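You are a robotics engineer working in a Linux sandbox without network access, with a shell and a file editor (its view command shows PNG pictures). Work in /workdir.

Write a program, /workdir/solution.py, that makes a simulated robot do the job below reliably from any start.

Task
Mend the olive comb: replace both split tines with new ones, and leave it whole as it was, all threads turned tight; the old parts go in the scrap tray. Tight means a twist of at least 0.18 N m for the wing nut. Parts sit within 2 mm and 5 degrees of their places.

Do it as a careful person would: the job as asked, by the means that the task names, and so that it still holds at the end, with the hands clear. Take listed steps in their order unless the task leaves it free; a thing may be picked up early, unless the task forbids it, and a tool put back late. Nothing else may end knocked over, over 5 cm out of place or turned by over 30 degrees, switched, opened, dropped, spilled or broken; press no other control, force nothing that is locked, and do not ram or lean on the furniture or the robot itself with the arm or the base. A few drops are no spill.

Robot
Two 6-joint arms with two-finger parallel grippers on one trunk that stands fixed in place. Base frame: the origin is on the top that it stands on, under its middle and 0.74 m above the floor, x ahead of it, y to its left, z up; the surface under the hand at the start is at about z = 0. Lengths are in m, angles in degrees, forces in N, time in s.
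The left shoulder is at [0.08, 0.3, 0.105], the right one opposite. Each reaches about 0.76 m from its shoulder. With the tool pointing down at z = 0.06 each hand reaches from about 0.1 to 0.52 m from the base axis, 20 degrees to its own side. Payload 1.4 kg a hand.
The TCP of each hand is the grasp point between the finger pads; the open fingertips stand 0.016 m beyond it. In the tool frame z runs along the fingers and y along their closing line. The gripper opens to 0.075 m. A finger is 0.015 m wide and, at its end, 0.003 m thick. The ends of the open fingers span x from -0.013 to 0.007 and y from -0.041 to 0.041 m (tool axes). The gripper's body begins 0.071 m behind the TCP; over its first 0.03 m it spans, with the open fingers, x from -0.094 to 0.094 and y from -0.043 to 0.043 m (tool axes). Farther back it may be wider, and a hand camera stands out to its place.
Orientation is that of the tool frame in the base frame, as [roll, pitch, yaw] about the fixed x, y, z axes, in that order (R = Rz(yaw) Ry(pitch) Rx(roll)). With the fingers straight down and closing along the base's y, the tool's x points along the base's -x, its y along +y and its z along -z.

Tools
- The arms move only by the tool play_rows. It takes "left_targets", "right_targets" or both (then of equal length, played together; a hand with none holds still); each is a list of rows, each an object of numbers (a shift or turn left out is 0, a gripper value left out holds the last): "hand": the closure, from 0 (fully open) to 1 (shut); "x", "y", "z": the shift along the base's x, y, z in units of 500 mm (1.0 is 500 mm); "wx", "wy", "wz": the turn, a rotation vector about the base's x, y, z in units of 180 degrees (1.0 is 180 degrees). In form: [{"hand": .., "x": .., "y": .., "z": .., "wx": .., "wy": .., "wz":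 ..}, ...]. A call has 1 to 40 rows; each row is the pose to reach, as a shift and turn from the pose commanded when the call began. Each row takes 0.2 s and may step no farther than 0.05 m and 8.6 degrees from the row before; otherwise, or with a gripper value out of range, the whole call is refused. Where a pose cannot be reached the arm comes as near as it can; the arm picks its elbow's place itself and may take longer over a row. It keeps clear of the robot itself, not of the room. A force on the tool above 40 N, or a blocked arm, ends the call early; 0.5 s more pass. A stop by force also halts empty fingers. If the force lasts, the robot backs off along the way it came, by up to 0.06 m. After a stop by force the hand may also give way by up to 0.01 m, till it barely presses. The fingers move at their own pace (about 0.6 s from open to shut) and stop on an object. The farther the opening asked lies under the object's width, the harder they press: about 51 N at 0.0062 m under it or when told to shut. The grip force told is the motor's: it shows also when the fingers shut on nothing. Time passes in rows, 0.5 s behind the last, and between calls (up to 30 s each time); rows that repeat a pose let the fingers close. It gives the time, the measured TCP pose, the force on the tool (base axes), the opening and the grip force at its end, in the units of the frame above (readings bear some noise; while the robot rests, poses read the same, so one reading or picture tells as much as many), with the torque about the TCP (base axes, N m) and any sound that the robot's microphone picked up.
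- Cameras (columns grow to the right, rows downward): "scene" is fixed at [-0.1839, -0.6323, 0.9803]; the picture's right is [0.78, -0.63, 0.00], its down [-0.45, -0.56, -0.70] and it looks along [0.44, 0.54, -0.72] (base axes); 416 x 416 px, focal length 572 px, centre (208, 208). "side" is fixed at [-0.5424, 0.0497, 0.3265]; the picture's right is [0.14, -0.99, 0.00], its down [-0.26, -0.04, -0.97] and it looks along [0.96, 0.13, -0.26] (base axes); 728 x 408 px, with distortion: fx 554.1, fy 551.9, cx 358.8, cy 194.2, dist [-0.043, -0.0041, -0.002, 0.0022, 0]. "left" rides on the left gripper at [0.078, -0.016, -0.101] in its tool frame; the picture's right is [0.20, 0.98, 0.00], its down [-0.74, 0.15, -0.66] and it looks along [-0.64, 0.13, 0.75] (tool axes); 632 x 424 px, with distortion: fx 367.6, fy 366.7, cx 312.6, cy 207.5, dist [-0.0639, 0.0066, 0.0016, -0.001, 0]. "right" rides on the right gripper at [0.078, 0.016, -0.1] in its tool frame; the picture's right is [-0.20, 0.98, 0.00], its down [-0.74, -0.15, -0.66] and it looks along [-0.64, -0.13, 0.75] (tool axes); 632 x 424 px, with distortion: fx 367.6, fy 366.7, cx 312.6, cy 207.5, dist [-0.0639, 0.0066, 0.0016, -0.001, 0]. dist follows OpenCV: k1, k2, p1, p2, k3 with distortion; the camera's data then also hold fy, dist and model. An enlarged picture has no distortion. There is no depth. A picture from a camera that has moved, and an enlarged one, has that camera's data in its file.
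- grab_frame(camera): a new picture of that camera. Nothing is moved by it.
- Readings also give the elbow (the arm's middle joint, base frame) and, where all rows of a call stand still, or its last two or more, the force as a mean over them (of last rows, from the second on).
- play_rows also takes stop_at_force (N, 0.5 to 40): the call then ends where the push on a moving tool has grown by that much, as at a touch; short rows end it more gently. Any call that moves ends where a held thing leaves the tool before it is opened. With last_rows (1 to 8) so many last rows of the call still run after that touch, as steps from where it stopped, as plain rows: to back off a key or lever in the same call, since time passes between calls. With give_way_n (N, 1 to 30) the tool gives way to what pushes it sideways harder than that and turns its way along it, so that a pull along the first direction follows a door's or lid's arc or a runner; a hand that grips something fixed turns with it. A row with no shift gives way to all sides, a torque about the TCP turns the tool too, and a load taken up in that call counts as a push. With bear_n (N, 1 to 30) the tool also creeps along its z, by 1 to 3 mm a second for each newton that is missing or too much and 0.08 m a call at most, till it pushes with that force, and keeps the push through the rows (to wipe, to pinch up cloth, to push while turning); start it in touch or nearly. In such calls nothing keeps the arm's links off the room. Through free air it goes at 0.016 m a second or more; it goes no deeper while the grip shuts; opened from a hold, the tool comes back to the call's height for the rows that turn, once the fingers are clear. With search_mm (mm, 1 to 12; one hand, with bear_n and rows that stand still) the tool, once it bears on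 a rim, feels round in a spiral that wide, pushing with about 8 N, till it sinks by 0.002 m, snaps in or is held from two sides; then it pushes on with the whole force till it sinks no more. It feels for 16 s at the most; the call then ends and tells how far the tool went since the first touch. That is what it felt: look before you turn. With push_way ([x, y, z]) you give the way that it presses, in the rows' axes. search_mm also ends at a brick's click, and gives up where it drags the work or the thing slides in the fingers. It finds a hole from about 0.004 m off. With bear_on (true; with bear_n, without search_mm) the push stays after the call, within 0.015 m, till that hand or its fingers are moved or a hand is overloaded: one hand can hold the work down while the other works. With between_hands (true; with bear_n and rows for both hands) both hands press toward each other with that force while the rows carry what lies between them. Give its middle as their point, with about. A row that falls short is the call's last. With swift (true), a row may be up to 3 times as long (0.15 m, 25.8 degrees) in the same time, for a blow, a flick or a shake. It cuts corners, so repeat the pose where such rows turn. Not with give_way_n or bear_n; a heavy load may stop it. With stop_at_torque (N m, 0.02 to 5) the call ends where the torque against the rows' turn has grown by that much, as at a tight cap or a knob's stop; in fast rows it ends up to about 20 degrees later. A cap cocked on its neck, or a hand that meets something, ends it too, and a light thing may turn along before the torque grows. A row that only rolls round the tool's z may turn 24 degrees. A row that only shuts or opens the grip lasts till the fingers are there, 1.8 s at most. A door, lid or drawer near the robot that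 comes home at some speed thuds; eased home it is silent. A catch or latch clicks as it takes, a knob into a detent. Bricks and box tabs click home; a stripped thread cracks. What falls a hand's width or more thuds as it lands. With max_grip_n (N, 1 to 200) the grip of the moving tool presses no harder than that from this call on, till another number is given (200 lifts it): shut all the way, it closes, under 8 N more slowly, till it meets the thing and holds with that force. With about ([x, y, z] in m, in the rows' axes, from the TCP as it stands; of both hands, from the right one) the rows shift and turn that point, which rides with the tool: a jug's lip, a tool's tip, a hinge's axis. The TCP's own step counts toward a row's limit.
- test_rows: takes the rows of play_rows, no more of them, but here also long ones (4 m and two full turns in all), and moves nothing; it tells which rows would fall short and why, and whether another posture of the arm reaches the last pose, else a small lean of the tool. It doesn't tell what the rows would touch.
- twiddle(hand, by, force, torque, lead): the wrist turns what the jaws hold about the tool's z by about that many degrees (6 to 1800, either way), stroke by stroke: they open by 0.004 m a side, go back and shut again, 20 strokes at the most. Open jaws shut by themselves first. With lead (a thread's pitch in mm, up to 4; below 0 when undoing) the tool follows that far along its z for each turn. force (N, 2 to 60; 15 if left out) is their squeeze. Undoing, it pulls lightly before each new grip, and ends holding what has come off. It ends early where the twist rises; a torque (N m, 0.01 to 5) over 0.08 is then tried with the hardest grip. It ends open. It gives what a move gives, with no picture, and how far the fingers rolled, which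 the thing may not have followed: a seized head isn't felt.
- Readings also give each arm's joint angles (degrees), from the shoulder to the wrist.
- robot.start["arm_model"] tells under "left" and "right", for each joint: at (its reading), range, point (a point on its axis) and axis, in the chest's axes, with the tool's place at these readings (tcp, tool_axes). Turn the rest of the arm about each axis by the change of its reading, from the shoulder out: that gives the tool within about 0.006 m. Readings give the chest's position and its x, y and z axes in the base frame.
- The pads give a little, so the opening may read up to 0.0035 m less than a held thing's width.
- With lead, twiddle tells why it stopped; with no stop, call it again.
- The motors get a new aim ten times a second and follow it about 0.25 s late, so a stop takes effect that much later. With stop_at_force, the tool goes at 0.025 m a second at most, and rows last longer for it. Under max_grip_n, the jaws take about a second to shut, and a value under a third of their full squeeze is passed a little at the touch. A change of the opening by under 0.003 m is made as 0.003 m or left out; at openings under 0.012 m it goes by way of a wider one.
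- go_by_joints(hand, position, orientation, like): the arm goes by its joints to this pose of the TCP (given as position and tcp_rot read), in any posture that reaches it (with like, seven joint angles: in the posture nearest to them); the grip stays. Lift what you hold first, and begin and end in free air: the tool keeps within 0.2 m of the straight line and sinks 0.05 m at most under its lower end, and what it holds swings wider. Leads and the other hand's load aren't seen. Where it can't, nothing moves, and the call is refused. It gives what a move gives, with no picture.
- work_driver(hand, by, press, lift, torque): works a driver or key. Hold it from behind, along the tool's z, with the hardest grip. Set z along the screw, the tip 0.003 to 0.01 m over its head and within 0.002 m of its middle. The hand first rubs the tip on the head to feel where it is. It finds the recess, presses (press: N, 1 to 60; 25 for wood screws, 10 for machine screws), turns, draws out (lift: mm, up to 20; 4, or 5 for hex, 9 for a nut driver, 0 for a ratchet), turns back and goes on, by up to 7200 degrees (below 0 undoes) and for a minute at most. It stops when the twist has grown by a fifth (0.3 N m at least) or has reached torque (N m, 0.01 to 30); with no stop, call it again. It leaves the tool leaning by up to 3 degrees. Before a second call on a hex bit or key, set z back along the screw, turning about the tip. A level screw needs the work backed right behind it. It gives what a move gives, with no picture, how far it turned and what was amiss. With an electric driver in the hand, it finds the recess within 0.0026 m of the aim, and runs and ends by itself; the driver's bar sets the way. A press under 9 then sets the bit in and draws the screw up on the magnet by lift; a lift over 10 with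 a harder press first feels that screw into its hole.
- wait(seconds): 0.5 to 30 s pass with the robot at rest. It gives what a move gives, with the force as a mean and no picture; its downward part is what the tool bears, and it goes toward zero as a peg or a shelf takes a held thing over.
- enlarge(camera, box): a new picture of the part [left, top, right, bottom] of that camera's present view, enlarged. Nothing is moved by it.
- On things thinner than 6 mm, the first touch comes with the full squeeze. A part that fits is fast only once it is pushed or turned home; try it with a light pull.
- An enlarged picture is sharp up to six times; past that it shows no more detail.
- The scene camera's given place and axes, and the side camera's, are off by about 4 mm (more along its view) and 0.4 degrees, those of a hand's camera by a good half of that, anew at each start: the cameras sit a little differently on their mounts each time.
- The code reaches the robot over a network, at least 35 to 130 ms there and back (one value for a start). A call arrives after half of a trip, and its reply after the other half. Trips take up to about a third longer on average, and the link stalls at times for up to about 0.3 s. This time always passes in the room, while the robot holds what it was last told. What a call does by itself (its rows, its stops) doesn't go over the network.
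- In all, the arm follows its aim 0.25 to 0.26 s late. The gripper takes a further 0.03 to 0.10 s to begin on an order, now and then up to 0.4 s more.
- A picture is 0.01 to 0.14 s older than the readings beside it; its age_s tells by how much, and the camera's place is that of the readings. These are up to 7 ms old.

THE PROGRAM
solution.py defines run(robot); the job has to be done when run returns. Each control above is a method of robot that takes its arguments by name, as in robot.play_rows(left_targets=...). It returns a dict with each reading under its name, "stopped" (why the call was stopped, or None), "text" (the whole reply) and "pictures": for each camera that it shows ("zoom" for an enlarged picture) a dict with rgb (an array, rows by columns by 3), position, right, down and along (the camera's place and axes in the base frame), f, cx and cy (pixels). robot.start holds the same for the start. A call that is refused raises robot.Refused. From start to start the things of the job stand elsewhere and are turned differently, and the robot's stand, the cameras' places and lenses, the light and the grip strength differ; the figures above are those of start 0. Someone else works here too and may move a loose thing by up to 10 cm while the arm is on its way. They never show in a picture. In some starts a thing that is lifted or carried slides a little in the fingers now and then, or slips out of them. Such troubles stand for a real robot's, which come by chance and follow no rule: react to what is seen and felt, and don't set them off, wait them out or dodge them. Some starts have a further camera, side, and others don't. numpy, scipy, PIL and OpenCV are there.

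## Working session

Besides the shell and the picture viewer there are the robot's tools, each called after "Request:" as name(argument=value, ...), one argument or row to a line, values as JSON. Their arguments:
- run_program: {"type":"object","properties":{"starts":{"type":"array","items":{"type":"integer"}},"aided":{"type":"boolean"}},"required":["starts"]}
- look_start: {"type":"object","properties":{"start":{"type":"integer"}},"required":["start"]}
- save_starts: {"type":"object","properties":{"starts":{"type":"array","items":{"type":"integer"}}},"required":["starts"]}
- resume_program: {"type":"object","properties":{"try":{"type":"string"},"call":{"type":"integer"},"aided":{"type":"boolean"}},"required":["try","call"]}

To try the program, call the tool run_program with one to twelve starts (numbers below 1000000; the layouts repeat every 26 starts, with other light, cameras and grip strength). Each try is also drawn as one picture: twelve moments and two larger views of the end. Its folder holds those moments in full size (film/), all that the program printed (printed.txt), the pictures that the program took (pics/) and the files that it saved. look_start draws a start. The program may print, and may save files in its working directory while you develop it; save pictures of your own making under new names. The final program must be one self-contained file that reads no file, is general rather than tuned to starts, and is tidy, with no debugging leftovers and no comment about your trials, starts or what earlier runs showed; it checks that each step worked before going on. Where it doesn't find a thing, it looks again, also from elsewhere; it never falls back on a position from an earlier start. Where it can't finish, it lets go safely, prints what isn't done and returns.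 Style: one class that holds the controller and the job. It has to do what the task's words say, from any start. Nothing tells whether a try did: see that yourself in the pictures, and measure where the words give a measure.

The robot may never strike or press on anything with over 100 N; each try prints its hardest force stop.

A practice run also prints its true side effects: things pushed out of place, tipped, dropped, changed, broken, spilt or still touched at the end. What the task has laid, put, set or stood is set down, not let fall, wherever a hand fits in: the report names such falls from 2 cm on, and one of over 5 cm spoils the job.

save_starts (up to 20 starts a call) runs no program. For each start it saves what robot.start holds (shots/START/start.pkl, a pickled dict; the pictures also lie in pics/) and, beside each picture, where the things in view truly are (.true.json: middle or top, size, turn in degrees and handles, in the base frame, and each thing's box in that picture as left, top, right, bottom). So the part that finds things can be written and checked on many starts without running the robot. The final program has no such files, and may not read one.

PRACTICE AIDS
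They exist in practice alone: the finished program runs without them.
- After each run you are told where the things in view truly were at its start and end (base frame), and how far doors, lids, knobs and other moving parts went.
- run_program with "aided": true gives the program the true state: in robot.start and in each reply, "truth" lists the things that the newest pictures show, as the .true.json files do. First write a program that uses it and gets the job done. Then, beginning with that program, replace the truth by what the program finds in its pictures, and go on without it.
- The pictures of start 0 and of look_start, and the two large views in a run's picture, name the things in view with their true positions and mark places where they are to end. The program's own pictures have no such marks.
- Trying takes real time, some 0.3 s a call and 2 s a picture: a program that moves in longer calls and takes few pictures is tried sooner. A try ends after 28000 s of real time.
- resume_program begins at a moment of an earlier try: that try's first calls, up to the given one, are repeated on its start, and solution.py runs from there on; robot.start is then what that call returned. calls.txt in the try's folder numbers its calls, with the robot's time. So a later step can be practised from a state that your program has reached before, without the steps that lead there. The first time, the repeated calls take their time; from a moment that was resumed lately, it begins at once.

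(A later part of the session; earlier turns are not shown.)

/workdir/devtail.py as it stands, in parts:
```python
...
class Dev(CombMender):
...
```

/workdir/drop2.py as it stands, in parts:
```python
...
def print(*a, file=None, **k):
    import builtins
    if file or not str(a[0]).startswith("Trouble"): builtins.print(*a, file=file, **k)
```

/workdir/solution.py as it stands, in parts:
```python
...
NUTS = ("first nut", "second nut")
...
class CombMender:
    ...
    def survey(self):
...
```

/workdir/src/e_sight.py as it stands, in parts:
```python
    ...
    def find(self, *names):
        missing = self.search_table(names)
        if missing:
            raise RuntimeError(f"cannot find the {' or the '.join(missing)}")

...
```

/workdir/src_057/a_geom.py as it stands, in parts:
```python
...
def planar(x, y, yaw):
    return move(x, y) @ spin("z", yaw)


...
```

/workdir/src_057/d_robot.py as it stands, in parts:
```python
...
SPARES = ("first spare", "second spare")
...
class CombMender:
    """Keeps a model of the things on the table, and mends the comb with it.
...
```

View /workdir/runs/058_start715/film.png

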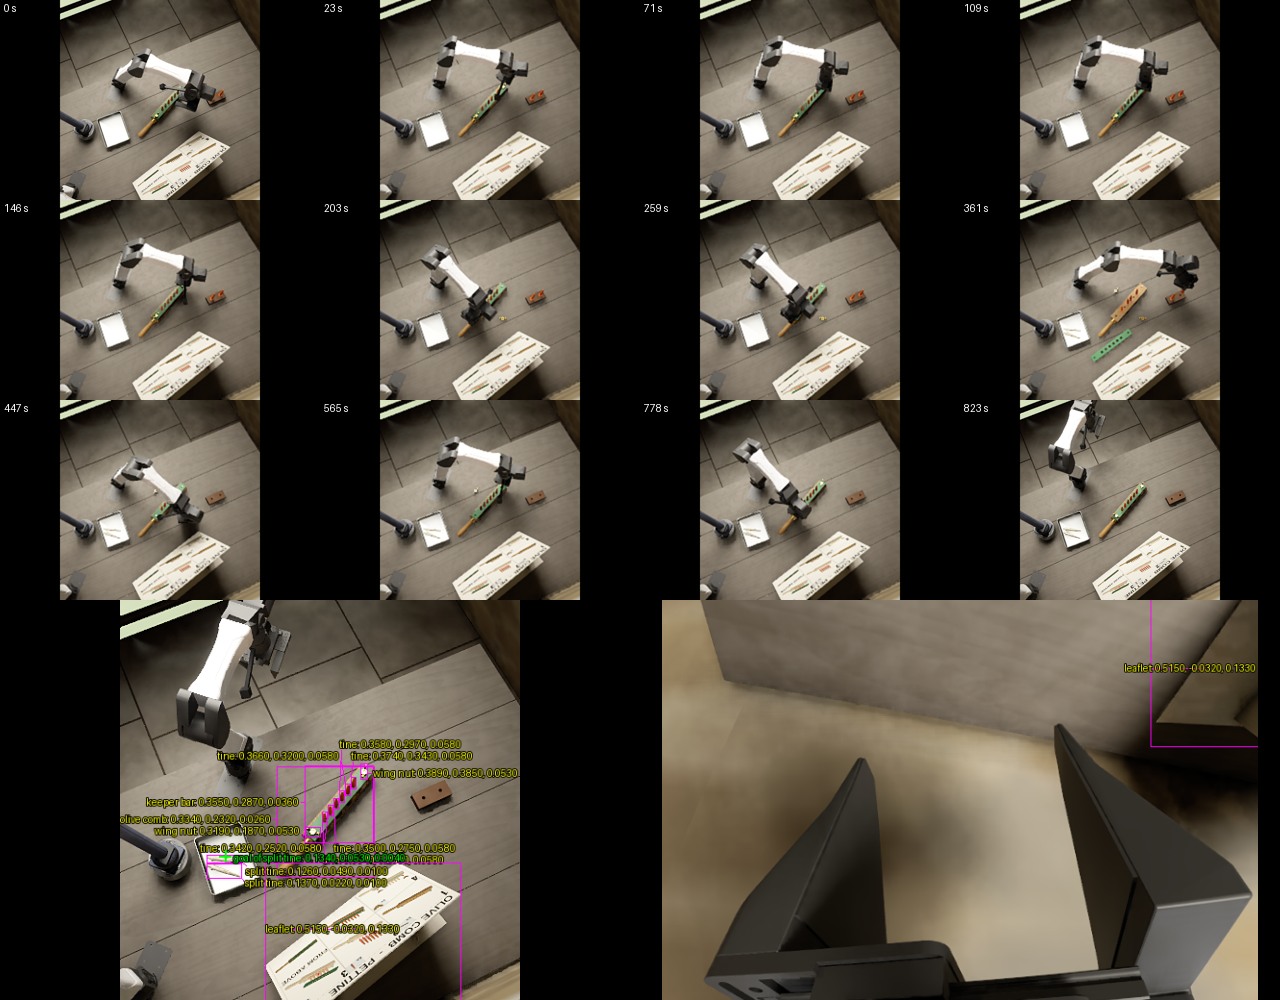

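View /workdir/v/a.png

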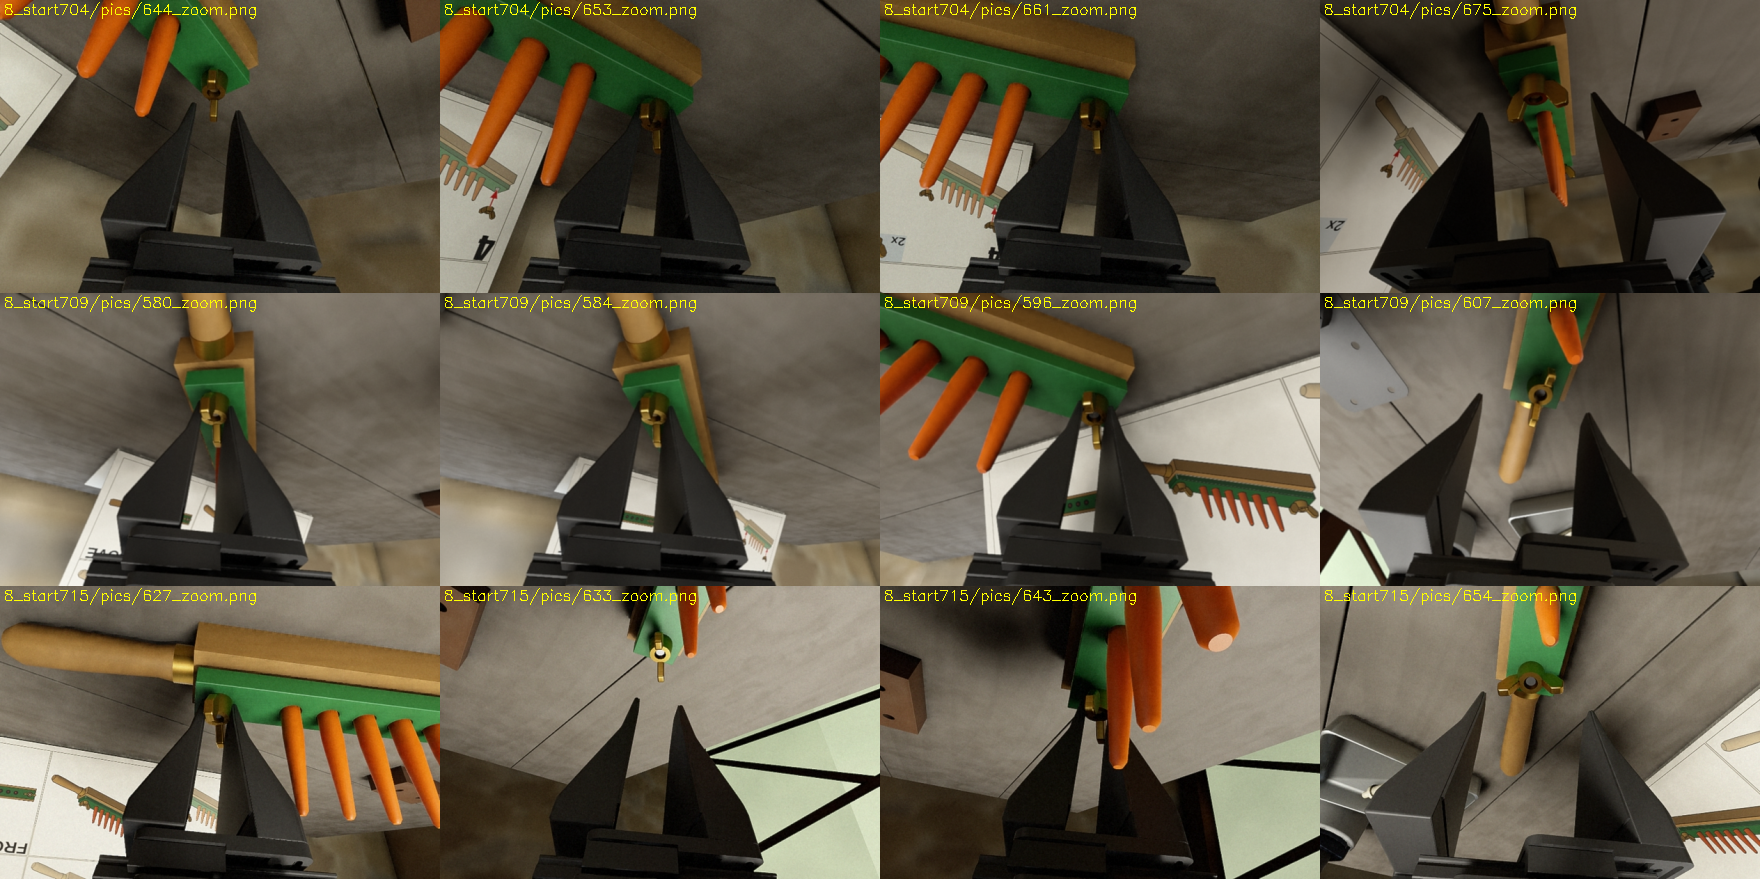

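```bash
cd /workdir && sed -n '512,609p' runs/058_start715/calls.txt | awk '{printf "%s:%s%s ", $1, $2, substr($4,1,1)}'; echo; echo; sed -n '545,629p' runs/058_start704/calls.txt | awk '{printf "%s:%s%s ", $1, $2, substr($4,1,1)}'; echo; echo; sed -n '490,563p' runs/058_start709/calls.txt | awk '{printf "%s:%s%s ", $1, $2, substr($4,1,1)}'; echo; ls *.py; cat build.py
```

```text
512:729.2p 513:729.9p 514:730.7p 515:731.4p 516:732.2p 517:732.9p 518:733.7p 519:734.4p 520:735.2p 521:735.9p 522:736.7p 523:737.4p 524:738.2p 525:739.0p 526:739.8p 527:740.5p 528:741.3p 529:742.0p 530:742.8p 531:743.9p 532:744.7g 533:745.6p 534:747.6p 535:748.9p 536:748.9e 537:749.3e 538:751.0p 539:751.0e 540:752.7p 541:753.5p 542:754.2p 543:755.0p 544:755.7p 545:756.7p 546:757.8p 547:758.6p 548:759.3p 549:760.5p 550:763.6p 551:763.7e 552:765.5p 553:766.5p 554:767.6p 555:768.4p 556:769.1p 557:769.9p 558:770.6p 559:771.4p 560:772.1p 561:772.9p 562:772.9e 563:774.0p 564:774.8p 565:775.5p 566:776.3p 567:776.3e 568:777.5p 569:778.2p 570:779.0p 571:779.7p 572:780.5p 573:780.5e 574:781.8p 575:781.8e 576:783.0p 577:783.1e 578:784.3p 579:784.3e 580:785.6p 581:785.6e 582:787.1p 583:788.9p 584:792.5p 585:792.5e 586:793.6p 587:793.7e 588:795.3p 589:796.3p 590:797.4p 591:798.2p 592:798.9p 593:799.0e 594:800.7p 595:800.8e 596:802.5p 597:804.2p 598:808.2p 599:808.2e 600:809.2p 601:810.5p 602:812.0p 603:814.5p 604:815.4p 605:816.8p 606:816.8e 607:818.0p 608:819.5p 609:823.3p 

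545:832.9p 546:833.8p 547:834.6p 548:835.4p 549:836.3p 550:837.1p 551:838.0p 552:838.8p 553:839.6p 554:840.5p 555:841.3p 556:842.1p 557:842.9p 558:844.1p 559:847.3p 560:847.5e 561:849.3p 562:850.3p 563:851.5p 564:852.3p 565:853.1p 566:854.0p 567:854.8p 568:855.6p 569:856.4p 570:857.2p 571:858.0p 572:858.9p 573:859.9p 574:860.7p 575:861.5p 576:862.4p 577:863.2p 578:864.0p 579:864.2e 580:865.4p 581:866.2p 582:866.3e 583:867.5p 584:868.3p 585:868.4e 586:869.5p 587:869.6e 588:870.7p 589:870.8e 590:872.3p 591:874.1p 592:876.3p 593:878.9p 594:879.0e 595:880.3p 596:880.4e 597:882.0p 598:883.0p 599:884.2p 600:885.0p 601:885.8p 602:886.6p 603:886.7e 604:887.8p 605:887.9e 606:889.0p 607:889.8p 608:890.7p 609:890.8e 610:891.9p 611:892.0e 612:893.1p 613:893.2e 614:894.8p 615:896.6p 616:899.3p 617:901.3p 618:901.4e 619:902.5p 620:903.3p 621:904.7p 622:906.2p 623:908.6p 624:909.6p 625:911.0p 626:911.1e 627:912.7p 628:914.5p 629:916.8p 

490:801.8e 491:802.2e 492:802.8e 493:806.2p 494:806.3e 495:807.8p 496:808.5p 497:809.9p 498:811.4p 499:813.4p 500:814.3p 501:815.7p 502:815.7e 503:817.5p 504:817.6e 505:821.2p 506:821.2e 507:822.4p 508:822.4e 509:824.0p 510:825.0p 511:826.1p 512:826.9p 513:827.6p 514:828.4p 515:828.4e 516:830.6p 517:833.7p 518:833.8e 519:835.4p 520:836.4p 521:837.5p 522:838.5p 523:839.3p 524:840.0p 525:840.1e 526:841.4p 527:841.5e 528:842.8p 529:842.9e 530:844.2p 531:844.3e 532:845.6p 533:845.6e 534:847.0p 535:847.0e 536:848.4p 537:848.5e 538:850.2p 539:852.0p 540:855.4p 541:855.5e 542:856.6p 543:856.7e 544:858.4p 545:859.4p 546:860.6p 547:861.3p 548:862.1p 549:862.2e 550:863.7p 551:865.4p 552:868.7p 553:868.8e 554:870.0p 555:871.4p 556:872.8p 557:876.0p 558:877.0p 559:878.3p 560:878.4e 561:879.5p 562:881.1p 563:884.9p 
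an1.py
an2.py
build.py
calib.py
ce.py
cmds.py
cy.py
cy2.py
devtail.py
dp.py
drop.py
drop2.py
e1.py
e2.py
e3.py
e_3.py
e_4.py
e_5.py
e_6.py
e_7.py
ed.py
final_040.py
final_043.py
final_051.py
final_057.py
final_058.py
ft.py
gm.py
gm2.py
gv.py
lay.py
meas.py
mock.py
mock2.py
mont.py
nu.py
oor.py
p.py
probe.py
probe_body.py
sag.py
sag2.py
solution.py
t.py
t1.py
t10.py
t11.py
t12.py
t13.py
t14.py
t2.py
t3.py
t4.py
t422.py
t5.py
t6.py
t7.py
t8.py
t9.py
t_1.py
t_2.py
t_3.py
t_4.py
t_5.py
t_flip.py
t_flip2.py
talias.py
tbody.py
tbody2.py
tbody3.py
tpark.py
tq.py
trip.py
trk.py
tt.py
ty.py
ty2.py
ty3.py
use.py
vl.py
x1.py
x2.py
x3.py
x_632.py
"""build.py [final] [stop=TITLE] [troubles=N] [resume=RUN:CALL] [extra=file]"""
import sys,re,base64,zlib,glob
o=dict((a.split('=',1)+[1])[:2] for a in sys.argv[1:])
parts=[open(f).read().strip('\n') for f in sorted(glob.glob('/workdir/src/?_*.py'))]
src=''
for p in parts: src+=('' if not src else '\n\n' if p.startswith(' ') else '\n\n\n')+p
src+='\n'
if 'final' in o:
    src=''.join(l for l in src.splitlines(True) if '# DEV' not in l)
else:
    saved=''
    if 'resume' in o:
        r,c=o['resume'].split(':'); d,=glob.glob(f'/workdir/runs/{r}*'); saved=base64.b64encode(zlib.compress(open(f'{d}/k/cp{int(c):04d}.pkl','rb').read())).decode(); print('resume',d.split('/')[-1],c)
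    src+=f"\nSAVED={saved!r}\nSTOP={o.get('stop','')!r}\nTROUBLES={o.get('troubles',0)}\n"+open('/workdir/devtail.py').read()
    if 'extra' in o: src+=open(o['extra']).read()
compile(src,'solution.py','exec'); open('/workdir/solution.py','w').write(src); print(len(src.splitlines()),'lines')
```

```bash
cd /workdir && cat probe.py && cat devtail.py
```

```text
def truth_(s, name):
    t = s.robot.last["truth"]; t = t["things"] if isinstance(t, dict) else t
    c = [x for x in t if x["name"] == "olive comb"][0]; p = s.pose(name)[:2, 3] / 1000
    n = min([x for x in t if x["name"] == "wing nut"], key=lambda x: norm(x["centre"][:2] - p))
    return wrap(n["yaw"] - c["yaw"]), c["yaw"]
def probe(s, name, way):
    plan = s.prepare_strokes(name, s.things[name].place[0, 3]); hand = plan.hand
    start, angle = s.grip_nut(name, plan, way, True)
    s.follow(hand, np.array([start] * 3), press=HOLD_DOWN * eased(2))
    n0, c0 = truth_(s, name); out = []; turned = 0
    while abs(turned) < min(50, abs(angle)):
        turned += way * 2
        s.follow(hand, s.screw(name, np.array([turned])) @ start, press=HOLD_DOWN)
        n, c = truth_(s, name)
        out.append("%d:%d,%d,%.2f" % (abs(turned), way * wrap(n - n0), way * wrap(c - c0), -way * s.state[hand + "_ft_torque"][2]))
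        if abs(wrap(c - c0)) > 3 or abs(wrap(n - n0)) > 7: break
    s.note("PROBE", name, way, *out)
    end = s.screw(name, turned - way * 3) @ start
    s.follow(hand, np.array([end] * 3), press=np.linspace(HOLD_DOWN, 0, 3))
    s.attach(name, "comb", s.screw(name, wrap(n - n0)) @ s.pose(name))
    s.follow(hand, s.way_back(name, end, 0), NUT_OPENING)
def steps_(s):
    yield from CombMender.steps(s)
    for name in NUTS[::-1]: yield "probe " + name, probe, s, name, -1
Dev.steps = steps_

import pickle, os, time, base64, zlib, traceback
class Counted:
    def __init__(s, robot, n):
        s.robot, s.n, s.start, s.Refused, s.t, s.last, s.log = robot, n, robot.start, robot.Refused, robot.start["time_s"], None, []
    def __getattr__(s, k):
        def call(**a):
            s.n += 1
            r = s.last = getattr(s.robot, k)(**a); s.t = r.get("time_s", s.t)
            s.log.append((s.n, k, a, {q: v for q, v in r.items() if q != "pictures"}))
            if r.get("stopped") or any(w in r.get("text", "") for w in ("leant", "sound", "thud", "out of reach", "left the")):
                s.dev.note("TEXT", r.get("stopped"), r["text"][:200].replace("\n", " | "))
            return r
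        return call
class Dev(CombMender):
    KEEP = ("things", "arms", "lenses", "whites", "orange", "split", "lost", "home", "leaflet_doubt", "free_space", "rng")
    def __init__(s, robot):
        s.logf = open("log.txt", "w"); os.makedirs("k", exist_ok=True); s.view = None; s.skip = None; s.cpu = time.process_time()
        np.set_printoptions(precision=2, suppress=True, linewidth=200)
        saved = pickle.loads(zlib.decompress(base64.b64decode(SAVED))) if SAVED else None
        robot = Counted(robot, saved["n"] if saved else 0); robot.dev = s
        if saved:
            now = robot.start; robot.start = dict(now, pictures=saved["lenses"])
        CombMender.__init__(s, robot)
        if saved:
            for k, t in saved["things"].items():
                t.__dict__.update(dict(s.things[k].__dict__, **t.__dict__))
                pass
            for h, a in saved["arms"].items(): a.__dict__.update(dict(s.arms[h].__dict__, **a.__dict__))
            saved["lost"] = dict.fromkeys(saved["lost"]) if isinstance(saved["lost"], set) else saved["lost"]; saved["troubles"] = 0
            s.skip = saved.pop("title"); saved.pop("n"); s.__dict__.update(saved)
    def note(s, *a):
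        print("%d %.0f" % (s.robot.n, s.robot.t), *a, file=s.logf, flush=True)
    def tamper(s,hand,seat,trim): return seat
    def flush(s):
        v = s.view
        if v is not None:
            im = np.clip(v.image[..., ::-1], 0, 255).astype(np.uint8)
            for P, w in getattr(v, "marks", [])[-2:]:
                for p, t in zip(P * 16, w):
                    cv2.circle(im, (int(p[0]), int(p[1])), 14, (255, 255, 0) if t > .4 else (255, 0, 255), -1, cv2.LINE_AA, 4)
            cv2.imwrite("k/%04d.jpg" % v.n, im)
    def keep(s, view):
        s.flush(); s.view = view; view.n = s.robot.n
        pic = s.robot.last["pictures"]["zoom"]
        pickle.dump(dict(things=s.things, arms=s.arms, state={k: v for k, v in s.state.items() if k != "pictures"}, camera=view.camera, white=view.white, truth=s.robot.last.get("truth"),
                         pic=dict(pic, rgb=cv2.imencode(".jpg", pic["rgb"], [1, 97, cv2.IMWRITE_JPEG_SAMPLING_FACTOR, cv2.IMWRITE_JPEG_SAMPLING_FACTOR_444])[1])), open("k/%04d.pkl" % view.n, "wb"))
    def checkpoint(s, title):
        if s.skip:
            if s.skip != title:
                return True
            s.skip = None
        s.note("=====", title, "cpu %.0f" % (time.process_time() - s.cpu))
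        d = {k: v for k, v in s.__dict__.items() if k not in ("robot", "state", "logf", "view", "skip", "cpu")}
        d["lenses"] = {k: dict(v, rgb=v["rgb"] * 0) for k, v in s.lenses.items()}
        pickle.dump(dict(d, title=title, n=s.robot.n), open("k/cp%04d.pkl" % s.robot.n, "wb"))
        if STOP and title.startswith(STOP):
            raise KeyboardInterrupt
    def trouble(s):
        s.note("TROUBLE", traceback.format_exc().strip().split("\n")[-1], [l.split()[-1] for l in traceback.format_exc().split("\n") if ", in " in l])
        s.troubles = getattr(s, "troubles", 0) + 1
        if s.troubles > TROUBLES:
            raise KeyboardInterrupt
def run(robot):
    m = Dev(robot)
    try:
        m.mend()
    except KeyboardInterrupt:
        print("stopped for study")
    except Exception:
        m.note(traceback.format_exc()); print(traceback.format_exc()[-300:])
    m.note("===== end"); m.flush(); pickle.dump(m.robot.log, open("calls.pkl", "wb"))
```

```bash
cd /workdir && cmp solution.py final_058.py && sed '/^def steps_/,$d' probe.py > probe2.py && cat >> probe2.py <<'EOF'
def survey_(s):
    s.survey()
    for name in s.split: s.things[name].kind = "tine"
def steps_(s):
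    yield "survey", survey_, s
    yield "reach", s.arrange, s.plan_work
    for name in NUTS[::-1]: yield "probe " + name, probe, s, name, -1
Dev.steps = steps_
class Fresh:
    def __init__(s, robot):
        s.robot = robot; pics = {}
        for cam in ("scene", "side", "left", "right"):
            try: pics.update(robot.grab_frame(camera=cam)["pictures"])
            except robot.Refused: pass
        s.start = dict(robot.wait(seconds=0.5), pictures=pics)
    def __getattr__(s, k): return getattr(s.robot, k)
run_ = run
def run(robot):
    run_(Fresh(robot))
    print("".join(l for l in open("log.txt") if "PROBE" in l or "TROUBLE" in l))
EOF
python3 build.py troubles=3 extra=probe2.py
```

```text
2651 lines
```

Request:
resume_program(
  try="058_start704",
  call=629,
  aided=true,
)

```text
start 704: the program ran to its end; ended at 1075 s after 249 calls; force stops 0; side effects: none; picture: runs/059_start704/film.png
truly, at the start (base frame, m): olive comb middle [0.416, -0.003, 0.026], turned -94.0 degrees; tine middle [0.425, 0.115, 0.058], turned -94.0 degrees; tine middle [0.275, 0.165, 0.054], turned -90.0 degrees; tine middle [0.421, 0.067, 0.058], turned -94.0 degrees; tine middle [0.419, 0.043, 0.058], turned -94.0 degrees; tine middle [0.275, 0.115, 0.054], turned -90.0 degrees; tine middle [0.416, -0.005, 0.058], turned -94.0 degrees; keeper bar middle [0.42, 0.055, 0.036], turned -94.0 degrees; wing nut middle [0.428, 0.159, 0.053], turned -94.0 degrees; wing nut middle [0.412, -0.05, 0.053], turned -94.0 degrees; split tine middle [0.423, 0.091, 0.058], turned -94.0 degrees; split tine middle [0.417, 0.019, 0.058], turned -94.0 degrees; scrap tray top [0.193, -0.506, 0.004], turned -97.0 degrees; leaflet middle [0.598, -0.147,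 0.133], turned -96.0 degrees; scrap tray middle [0.193, -0.506, 0.014], turned -97.0 degrees
truly, at the end (base frame, m): olive comb middle [0.408, -0.012, 0.026], turned -96.0 degrees; tine middle [0.42, 0.105, 0.058], turned -96.0 degrees; tine middle [0.417, 0.081, 0.058], turned -81.0 degrees; tine middle [0.415, 0.057, 0.058], turned -96.0 degrees; tine middle [0.413, 0.034, 0.058], turned -96.0 degrees; tine middle [0.41, 0.01, 0.058], turned -51.0 degrees; tine middle [0.408, -0.014, 0.058], turned -96.0 degrees; keeper bar middle [0.414, 0.046, 0.036], turned -96.0 degrees; wing nut middle [0.424, 0.15, 0.054], turned -159.0 degrees; wing nut middle [0.404, -0.059, 0.052], turned -169.0 degrees; split tine middle [0.176, -0.489, 0.01], turned 123.0 degrees; split tine middle [0.184, -0.532, 0.01], turned -92.0 degrees; scrap tray top [0.193, -0.506, 0.004], turned -97.0 degrees; scrap tray middle [0.193, -0.506, 0.014], turned -97.0 degrees; leaflet middle [0.598, -0.147, 0.133], turned -96.0 degrees
Trouble: cannot find the block
Trouble: cannot find the block
Trouble: cannot find the block
Trouble: cannot find the block
stopped for study
63 955 TROUBLE RuntimeError: cannot find the block ['insist', 'survey_', 'survey', 'find']
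122 994 TROUBLE RuntimeError: cannot find the block ['insist', 'survey_', 'survey', 'find']
182 1032 TROUBLE RuntimeError: cannot find the block ['insist', 'survey_', 'survey', 'find']
244 1074 TROUBLE RuntimeError: cannot find the block ['insist', 'survey_', 'survey', 'find']
```

```bash
cd /workdir && python3 - <<'EOF'
s=open('probe2.py').read()
s=s.replace('''def survey_(s):
    s.survey()
''','''BLOCK = (275, 140, -90)
def survey_(s):
    for name in SPARES: s.things.pop(name, None)
    s.things["block"].place = planar(*BLOCK)
    s.find = lambda *names: CombMender.find(s, *[n for n in names if n != "block"])
    s.survey()
''')
open('probe2.py','w').write(s)
EOF
python3 build.py troubles=3 extra=probe2.py
```

```text
2655 lines
```

Request:
resume_program(
  try="058_start704",
  call=629,
  aided=true,
)

```text
start 704: the program ran to its end; ended at 941 s after 28 calls; force stops 0; side effects: none; picture: runs/060_start704/film.png
truly, at the start (base frame, m): olive comb middle [0.416, -0.003, 0.026], turned -94.0 degrees; tine middle [0.425, 0.115, 0.058], turned -94.0 degrees; tine middle [0.275, 0.165, 0.054], turned -90.0 degrees; tine middle [0.421, 0.067, 0.058], turned -94.0 degrees; tine middle [0.419, 0.043, 0.058], turned -94.0 degrees; tine middle [0.275, 0.115, 0.054], turned -90.0 degrees; tine middle [0.416, -0.005, 0.058], turned -94.0 degrees; keeper bar middle [0.42, 0.055, 0.036], turned -94.0 degrees; wing nut middle [0.428, 0.159, 0.053], turned -94.0 degrees; wing nut middle [0.412, -0.05, 0.053], turned -94.0 degrees; split tine middle [0.423, 0.091, 0.058], turned -94.0 degrees; split tine middle [0.417, 0.019, 0.058], turned -94.0 degrees; scrap tray top [0.193, -0.506, 0.004], turned -97.0 degrees; leaflet middle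 [0.598, -0.147, 0.133], turned -96.0 degrees; scrap tray middle [0.193, -0.506, 0.014], turned -97.0 degrees
truly, at the end (base frame, m): olive comb middle [0.408, -0.012, 0.026], turned -96.0 degrees; tine middle [0.42, 0.105, 0.058], turned -96.0 degrees; tine middle [0.417, 0.081, 0.058], turned -81.0 degrees; tine middle [0.415, 0.057, 0.058], turned -96.0 degrees; tine middle [0.413, 0.034, 0.058], turned -96.0 degrees; tine middle [0.41, 0.01, 0.058], turned -51.0 degrees; tine middle [0.408, -0.014, 0.058], turned -96.0 degrees; keeper bar middle [0.414, 0.046, 0.036], turned -96.0 degrees; wing nut middle [0.424, 0.15, 0.054], turned -159.0 degrees; wing nut middle [0.404, -0.059, 0.052], turned -169.0 degrees; split tine middle [0.176, -0.489, 0.01], turned 123.0 degrees; split tine middle [0.184, -0.532, 0.01], turned -92.0 degrees; scrap tray top [0.193, -0.506, 0.004], turned -97.0 degrees; scrap tray middle [0.193, -0.506, 0.014], turned -97.0 degrees; leaflet middle [0.598, -0.147, 0.133], turned -96.0 degrees
^^^
  File "solution.py", line 2593, in checkpoint
    pickle.dump(dict(d, title=title, n=s.robot.n), open("k/cp%04d.pkl" % s.robot.n, "wb"))
    ~~~~~~~~~~~^^^^^^^^^^^^^^^^^^^^^^^^^^^^^^^^^^^^^^^^^^^^^^^^^^^^^^^^^^^^^^^^^^^^^^^^^^^
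AttributeError: Can't get local object 'survey_.<locals>.<lambda>'
```

```bash
cd /workdir && sed -i 's/^    s.survey()$/    s.survey(); del s.find/' probe2.py && python3 build.py troubles=3 extra=probe2.py
```

```text
2655 lines
```

Request:
resume_program(
  try="058_start704",
  call=629,
  aided=true,
)

```text
start 704: the program ran to its end; ended at 1045 s after 114 calls; force stops 0; side effects: none; picture: runs/061_start704/film.png
truly, at the start (base frame, m): olive comb middle [0.416, -0.003, 0.026], turned -94.0 degrees; tine middle [0.425, 0.115, 0.058], turned -94.0 degrees; tine middle [0.275, 0.165, 0.054], turned -90.0 degrees; tine middle [0.421, 0.067, 0.058], turned -94.0 degrees; tine middle [0.419, 0.043, 0.058], turned -94.0 degrees; tine middle [0.275, 0.115, 0.054], turned -90.0 degrees; tine middle [0.416, -0.005, 0.058], turned -94.0 degrees; keeper bar middle [0.42, 0.055, 0.036], turned -94.0 degrees; wing nut middle [0.428, 0.159, 0.053], turned -94.0 degrees; wing nut middle [0.412, -0.05, 0.053], turned -94.0 degrees; split tine middle [0.423, 0.091, 0.058], turned -94.0 degrees; split tine middle [0.417, 0.019, 0.058], turned -94.0 degrees; scrap tray top [0.193, -0.506, 0.004], turned -97.0 degrees; leaflet middle [0.598, -0.147, 0.133], turned -96.0 degrees; scrap tray middle [0.193, -0.506, 0.014], turned -97.0 degrees
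truly, at the end (base frame, m): olive comb middle [0.405, -0.012, 0.026], turned -100.0 degrees; tine middle [0.425, 0.105, 0.058], turned -100.0 degrees; tine middle [0.421, 0.081, 0.058], turned -85.0 degrees; tine middle [0.417, 0.057, 0.058], turned -100.0 degrees; tine middle [0.413, 0.034, 0.058], turned -100.0 degrees; tine middle [0.409, 0.01, 0.058], turned -55.0 degrees; tine middle [0.405, -0.014, 0.058], turned -100.0 degrees; keeper bar middle [0.415, 0.046, 0.036], turned -100.0 degrees; wing nut middle [0.433, 0.149, 0.053], turned -173.0 degrees; wing nut middle [0.397, -0.058, 0.052], turned -176.0 degrees; split tine middle [0.176, -0.489, 0.01], turned 123.0 degrees; split tine middle [0.184, -0.532, 0.01], turned -92.0 degrees; scrap tray top [0.193, -0.506, 0.004], turned -97.0 degrees; scrap tray middle [0.193, -0.506, 0.014], turned -97.0 degrees; leaflet middle [0.598, -0.147, 0.133], turned -96.0 degrees
The comb is mended.
76 1006 PROBE second nut -1 2:0,0,-0.10 4:0,0,-0.12 6:0,0,-0.05 8:0,0,0.05 10:0,0,0.15 12:0,0,0.33 14:1,0,0.45 16:0,1,0.49 18:1,2,0.50 20:3,2,0.64 22:3,4,0.62
104 1036 PROBE first nut -1 2:-1,0,0.00 4:-1,0,-0.05 6:-1,0,-0.06 8:-1,0,0.05 10:-1,0,0.15 12:-1,0,0.24 14:0,0,0.37 16:2,0,0.35 18:4,0,0.47 20:6,0,0.33 22:7,0,0.32 24:9,0,0.44
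```

```bash
cd /workdir && sed -i 's/^BLOCK = .*/BLOCK = (225, 590, -90)/' probe2.py && python3 build.py troubles=3 extra=probe2.py
```

```text
2655 lines
```

Request:
resume_program(
  try="058_start709",
  call=563,
  aided=true,
)

```text
start 709: the program ran to its end; ended at 988 s after 77 calls; force stops 0; side effects: none; picture: runs/062_start709/film.png
truly, at the start (base frame, m): olive comb middle [0.236, 0.238, 0.026], turned -120.0 degrees; tine middle [0.295, 0.34, 0.058], turned -120.0 degrees; tine middle [0.225, 0.615, 0.054], turned -90.0 degrees; tine middle [0.271, 0.299, 0.058], turned -120.0 degrees; tine middle [0.259, 0.278, 0.058], turned -120.0 degrees; tine middle [0.225, 0.565, 0.054], turned -90.0 degrees; tine middle [0.235, 0.236, 0.058], turned -120.0 degrees; keeper bar middle [0.265, 0.288, 0.036], turned -120.0 degrees; wing nut middle [0.318, 0.379, 0.053], turned -120.0 degrees; wing nut middle [0.212, 0.197, 0.053], turned -120.0 degrees; split tine middle [0.283, 0.319, 0.058], turned -120.0 degrees; split tine middle [0.247, 0.257, 0.058], turned -120.0 degrees; scrap tray top [0.193, -0.039, 0.004], turned -91.0 degrees; leaflet middle [0.526, 0.344, 0.133], turned -93.0 degrees; scrap tray middle [0.193, -0.039, 0.014], turned -91.0 degrees
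truly, at the end (base frame, m): olive comb middle [0.26, 0.221, 0.026], turned -113.0 degrees; tine middle [0.306, 0.33, 0.058], turned -119.0 degrees; tine middle [0.296, 0.307, 0.058], turned -178.0 degrees; tine middle [0.287, 0.285, 0.058], turned -112.0 degrees; tine middle [0.278, 0.263, 0.058], turned -115.0 degrees; keeper bar middle [0.282, 0.274, 0.036], turned -113.0 degrees; wing nut middle [0.324, 0.371, 0.053], turned -174.0 degrees; wing nut middle [0.242, 0.178, 0.053], turned -125.0 degrees; split tine middle [0.166, 0.015, 0.01], turned 92.0 degrees; split tine middle [0.179, -0.066, 0.01], turned -74.0 degrees; scrap tray top [0.193, -0.04, 0.004], turned -91.0 degrees; scrap tray middle [0.193, -0.04, 0.014], turned -91.0 degrees
The comb is mended.
47 959 PROBE second nut -1 2:0,0,0.05 4:0,0,0.04 6:0,0,0.00 8:0,0,0.14 10:1,0,0.23 12:2,0,0.35 14:3,0,0.35 16:5,0,0.46 18:7,0,0.36 20:9,0,0.33
67 979 PROBE first nut -1 2:0,0,-0.06 4:0,0,-0.01 6:0,0,0.11 8:0,0,0.17 10:0,0,0.48 12:0,0,0.75 14:1,1,0.72 16:1,2,0.69 18:1,4,0.80
```

```bash
cd /workdir && sed -i 's/^BLOCK = .*/BLOCK = (576.5, 399.5, -135)/' probe2.py && python3 build.py troubles=3 extra=probe2.py
```

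```text
2655 lines
```

Request:
resume_program(
  try="058_start715",
  call=609,
  aided=true,
)

```text
start 715: the program ran to its end; ended at 890 s after 72 calls; force stops 1, the hardest at 46 N; side effects: none; picture: runs/063_start715/film.png
truly, at the start (base frame, m): olive comb middle [0.336, 0.232, 0.026], turned -112.0 degrees; tine middle [0.38, 0.342, 0.058], turned -112.0 degrees; tine middle [0.594, 0.417, 0.054], turned -135.0 degrees; tine middle [0.362, 0.297, 0.058], turned -112.0 degrees; tine middle [0.353, 0.275, 0.058], turned -112.0 degrees; tine middle [0.559, 0.382, 0.054], turned -135.0 degrees; tine middle [0.335, 0.231, 0.058], turned -112.0 degrees; keeper bar middle [0.358, 0.286, 0.036], turned -112.0 degrees; wing nut middle [0.397, 0.384, 0.053], turned -112.0 degrees; wing nut middle [0.319, 0.189, 0.053], turned -112.0 degrees; split tine middle [0.371, 0.32, 0.058], turned -112.0 degrees; split tine middle [0.344, 0.253, 0.058], turned -112.0 degrees; scrap tray top [0.134, 0.053, 0.004], turned -138.0 degrees; leaflet middle [0.515, -0.032, 0.133], turned -122.0 degrees; scrap tray middle [0.134, 0.053, 0.014], turned -138.0 degrees
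truly, at the end (base frame, m): olive comb middle [0.322, 0.239, 0.026], turned -114.0 degrees; tine middle [0.371, 0.347, 0.058], turned -112.0 degrees; tine middle [0.361, 0.325, 0.058], turned -154.0 degrees; tine middle [0.351, 0.303, 0.058], turned -119.0 degrees; tine middle [0.341, 0.281, 0.058], turned -116.0 degrees; tine middle [0.331, 0.259, 0.058], turned -180.0 degrees; tine middle [0.322, 0.237, 0.058], turned -114.0 degrees; keeper bar middle [0.347, 0.292, 0.036], turned -114.0 degrees; wing nut middle [0.389, 0.388, 0.053], turned -91.0 degrees; wing nut middle [0.303, 0.196, 0.053], turned 161.0 degrees; split tine middle [0.126, 0.049, 0.01], turned -72.0 degrees; split tine middle [0.137, 0.022, 0.01], turned 100.0 degrees; scrap tray top [0.134, 0.053, 0.004], turned -138.0 degrees; leaflet middle [0.515, -0.032, 0.133], turned -122.0 degrees
The comb is mended.
43 862 PROBE second nut -1 2:0,0,-0.04 4:0,0,-0.03 6:0,0,-0.08 8:0,0,-0.01 10:0,0,0.14 12:0,0,0.22 14:1,0,0.35 16:2,0,0.36 18:4,0,0.40 20:5,0,0.44 22:6,1,0.46 24:8,1,0.50
62 881 PROBE first nut -1 2:0,0,0.03 4:0,0,-0.02 6:0,0,-0.03 8:0,0,0.01 10:0,0,0.15 12:0,0,0.26 14:0,0,0.36 16:0,2,0.33 18:0,3,0.43 20:1,4,0.42
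```

```bash
cd /workdir && python3 build.py final && cmp solution.py final_058.py && echo restored
```

```text
2498 lines
restored
```

```bash
cd /workdir && cmp solution.py runs/058_start720/solution.py && echo "same as tried"; grep -n -i "DEV\b\|open(\|pickle\|truth\|debug\|trial\|TODO" solution.py; grep -n "^class \|^import \|^from \|^def run" solution.py; sed -n 1,22p solution.py
```

```text
same as tried
7:from contextlib import suppress
8:from functools import lru_cache, partial
9:from types import SimpleNamespace as Record
11:import cv2
12:import numpy as np
13:from numpy.linalg import inv, norm
14:from scipy.optimize import least_squares
15:from scipy.sparse.csgraph import dijkstra
16:from scipy.spatial import Delaunay
17:from scipy.spatial.distance import cdist
18:from scipy.spatial.transform import Rotation
982:class CombMender:
2497:def run(robot):
"""Mend the olive comb: nuts off, keeper bar off, swap the split tines, bar on, nuts tight.

Lengths are in millimetres and angles in degrees; poses are 4 x 4 matrices, and most helpers
take whole arrays of them. Things are found by matching solid models to the pictures, and every
motion is planned against those models.
"""
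from contextlib import suppress
from functools import lru_cache, partial
from types import SimpleNamespace as Record

import cv2
import numpy as np
from numpy.linalg import inv, norm
from scipy.optimize import least_squares
from scipy.sparse.csgraph import dijkstra
from scipy.spatial import Delaunay
from scipy.spatial.distance import cdist
from scipy.spatial.transform import Rotation

# ---------------------------------------------------------------------------------- geometry

RAD = np.pi / 180
```

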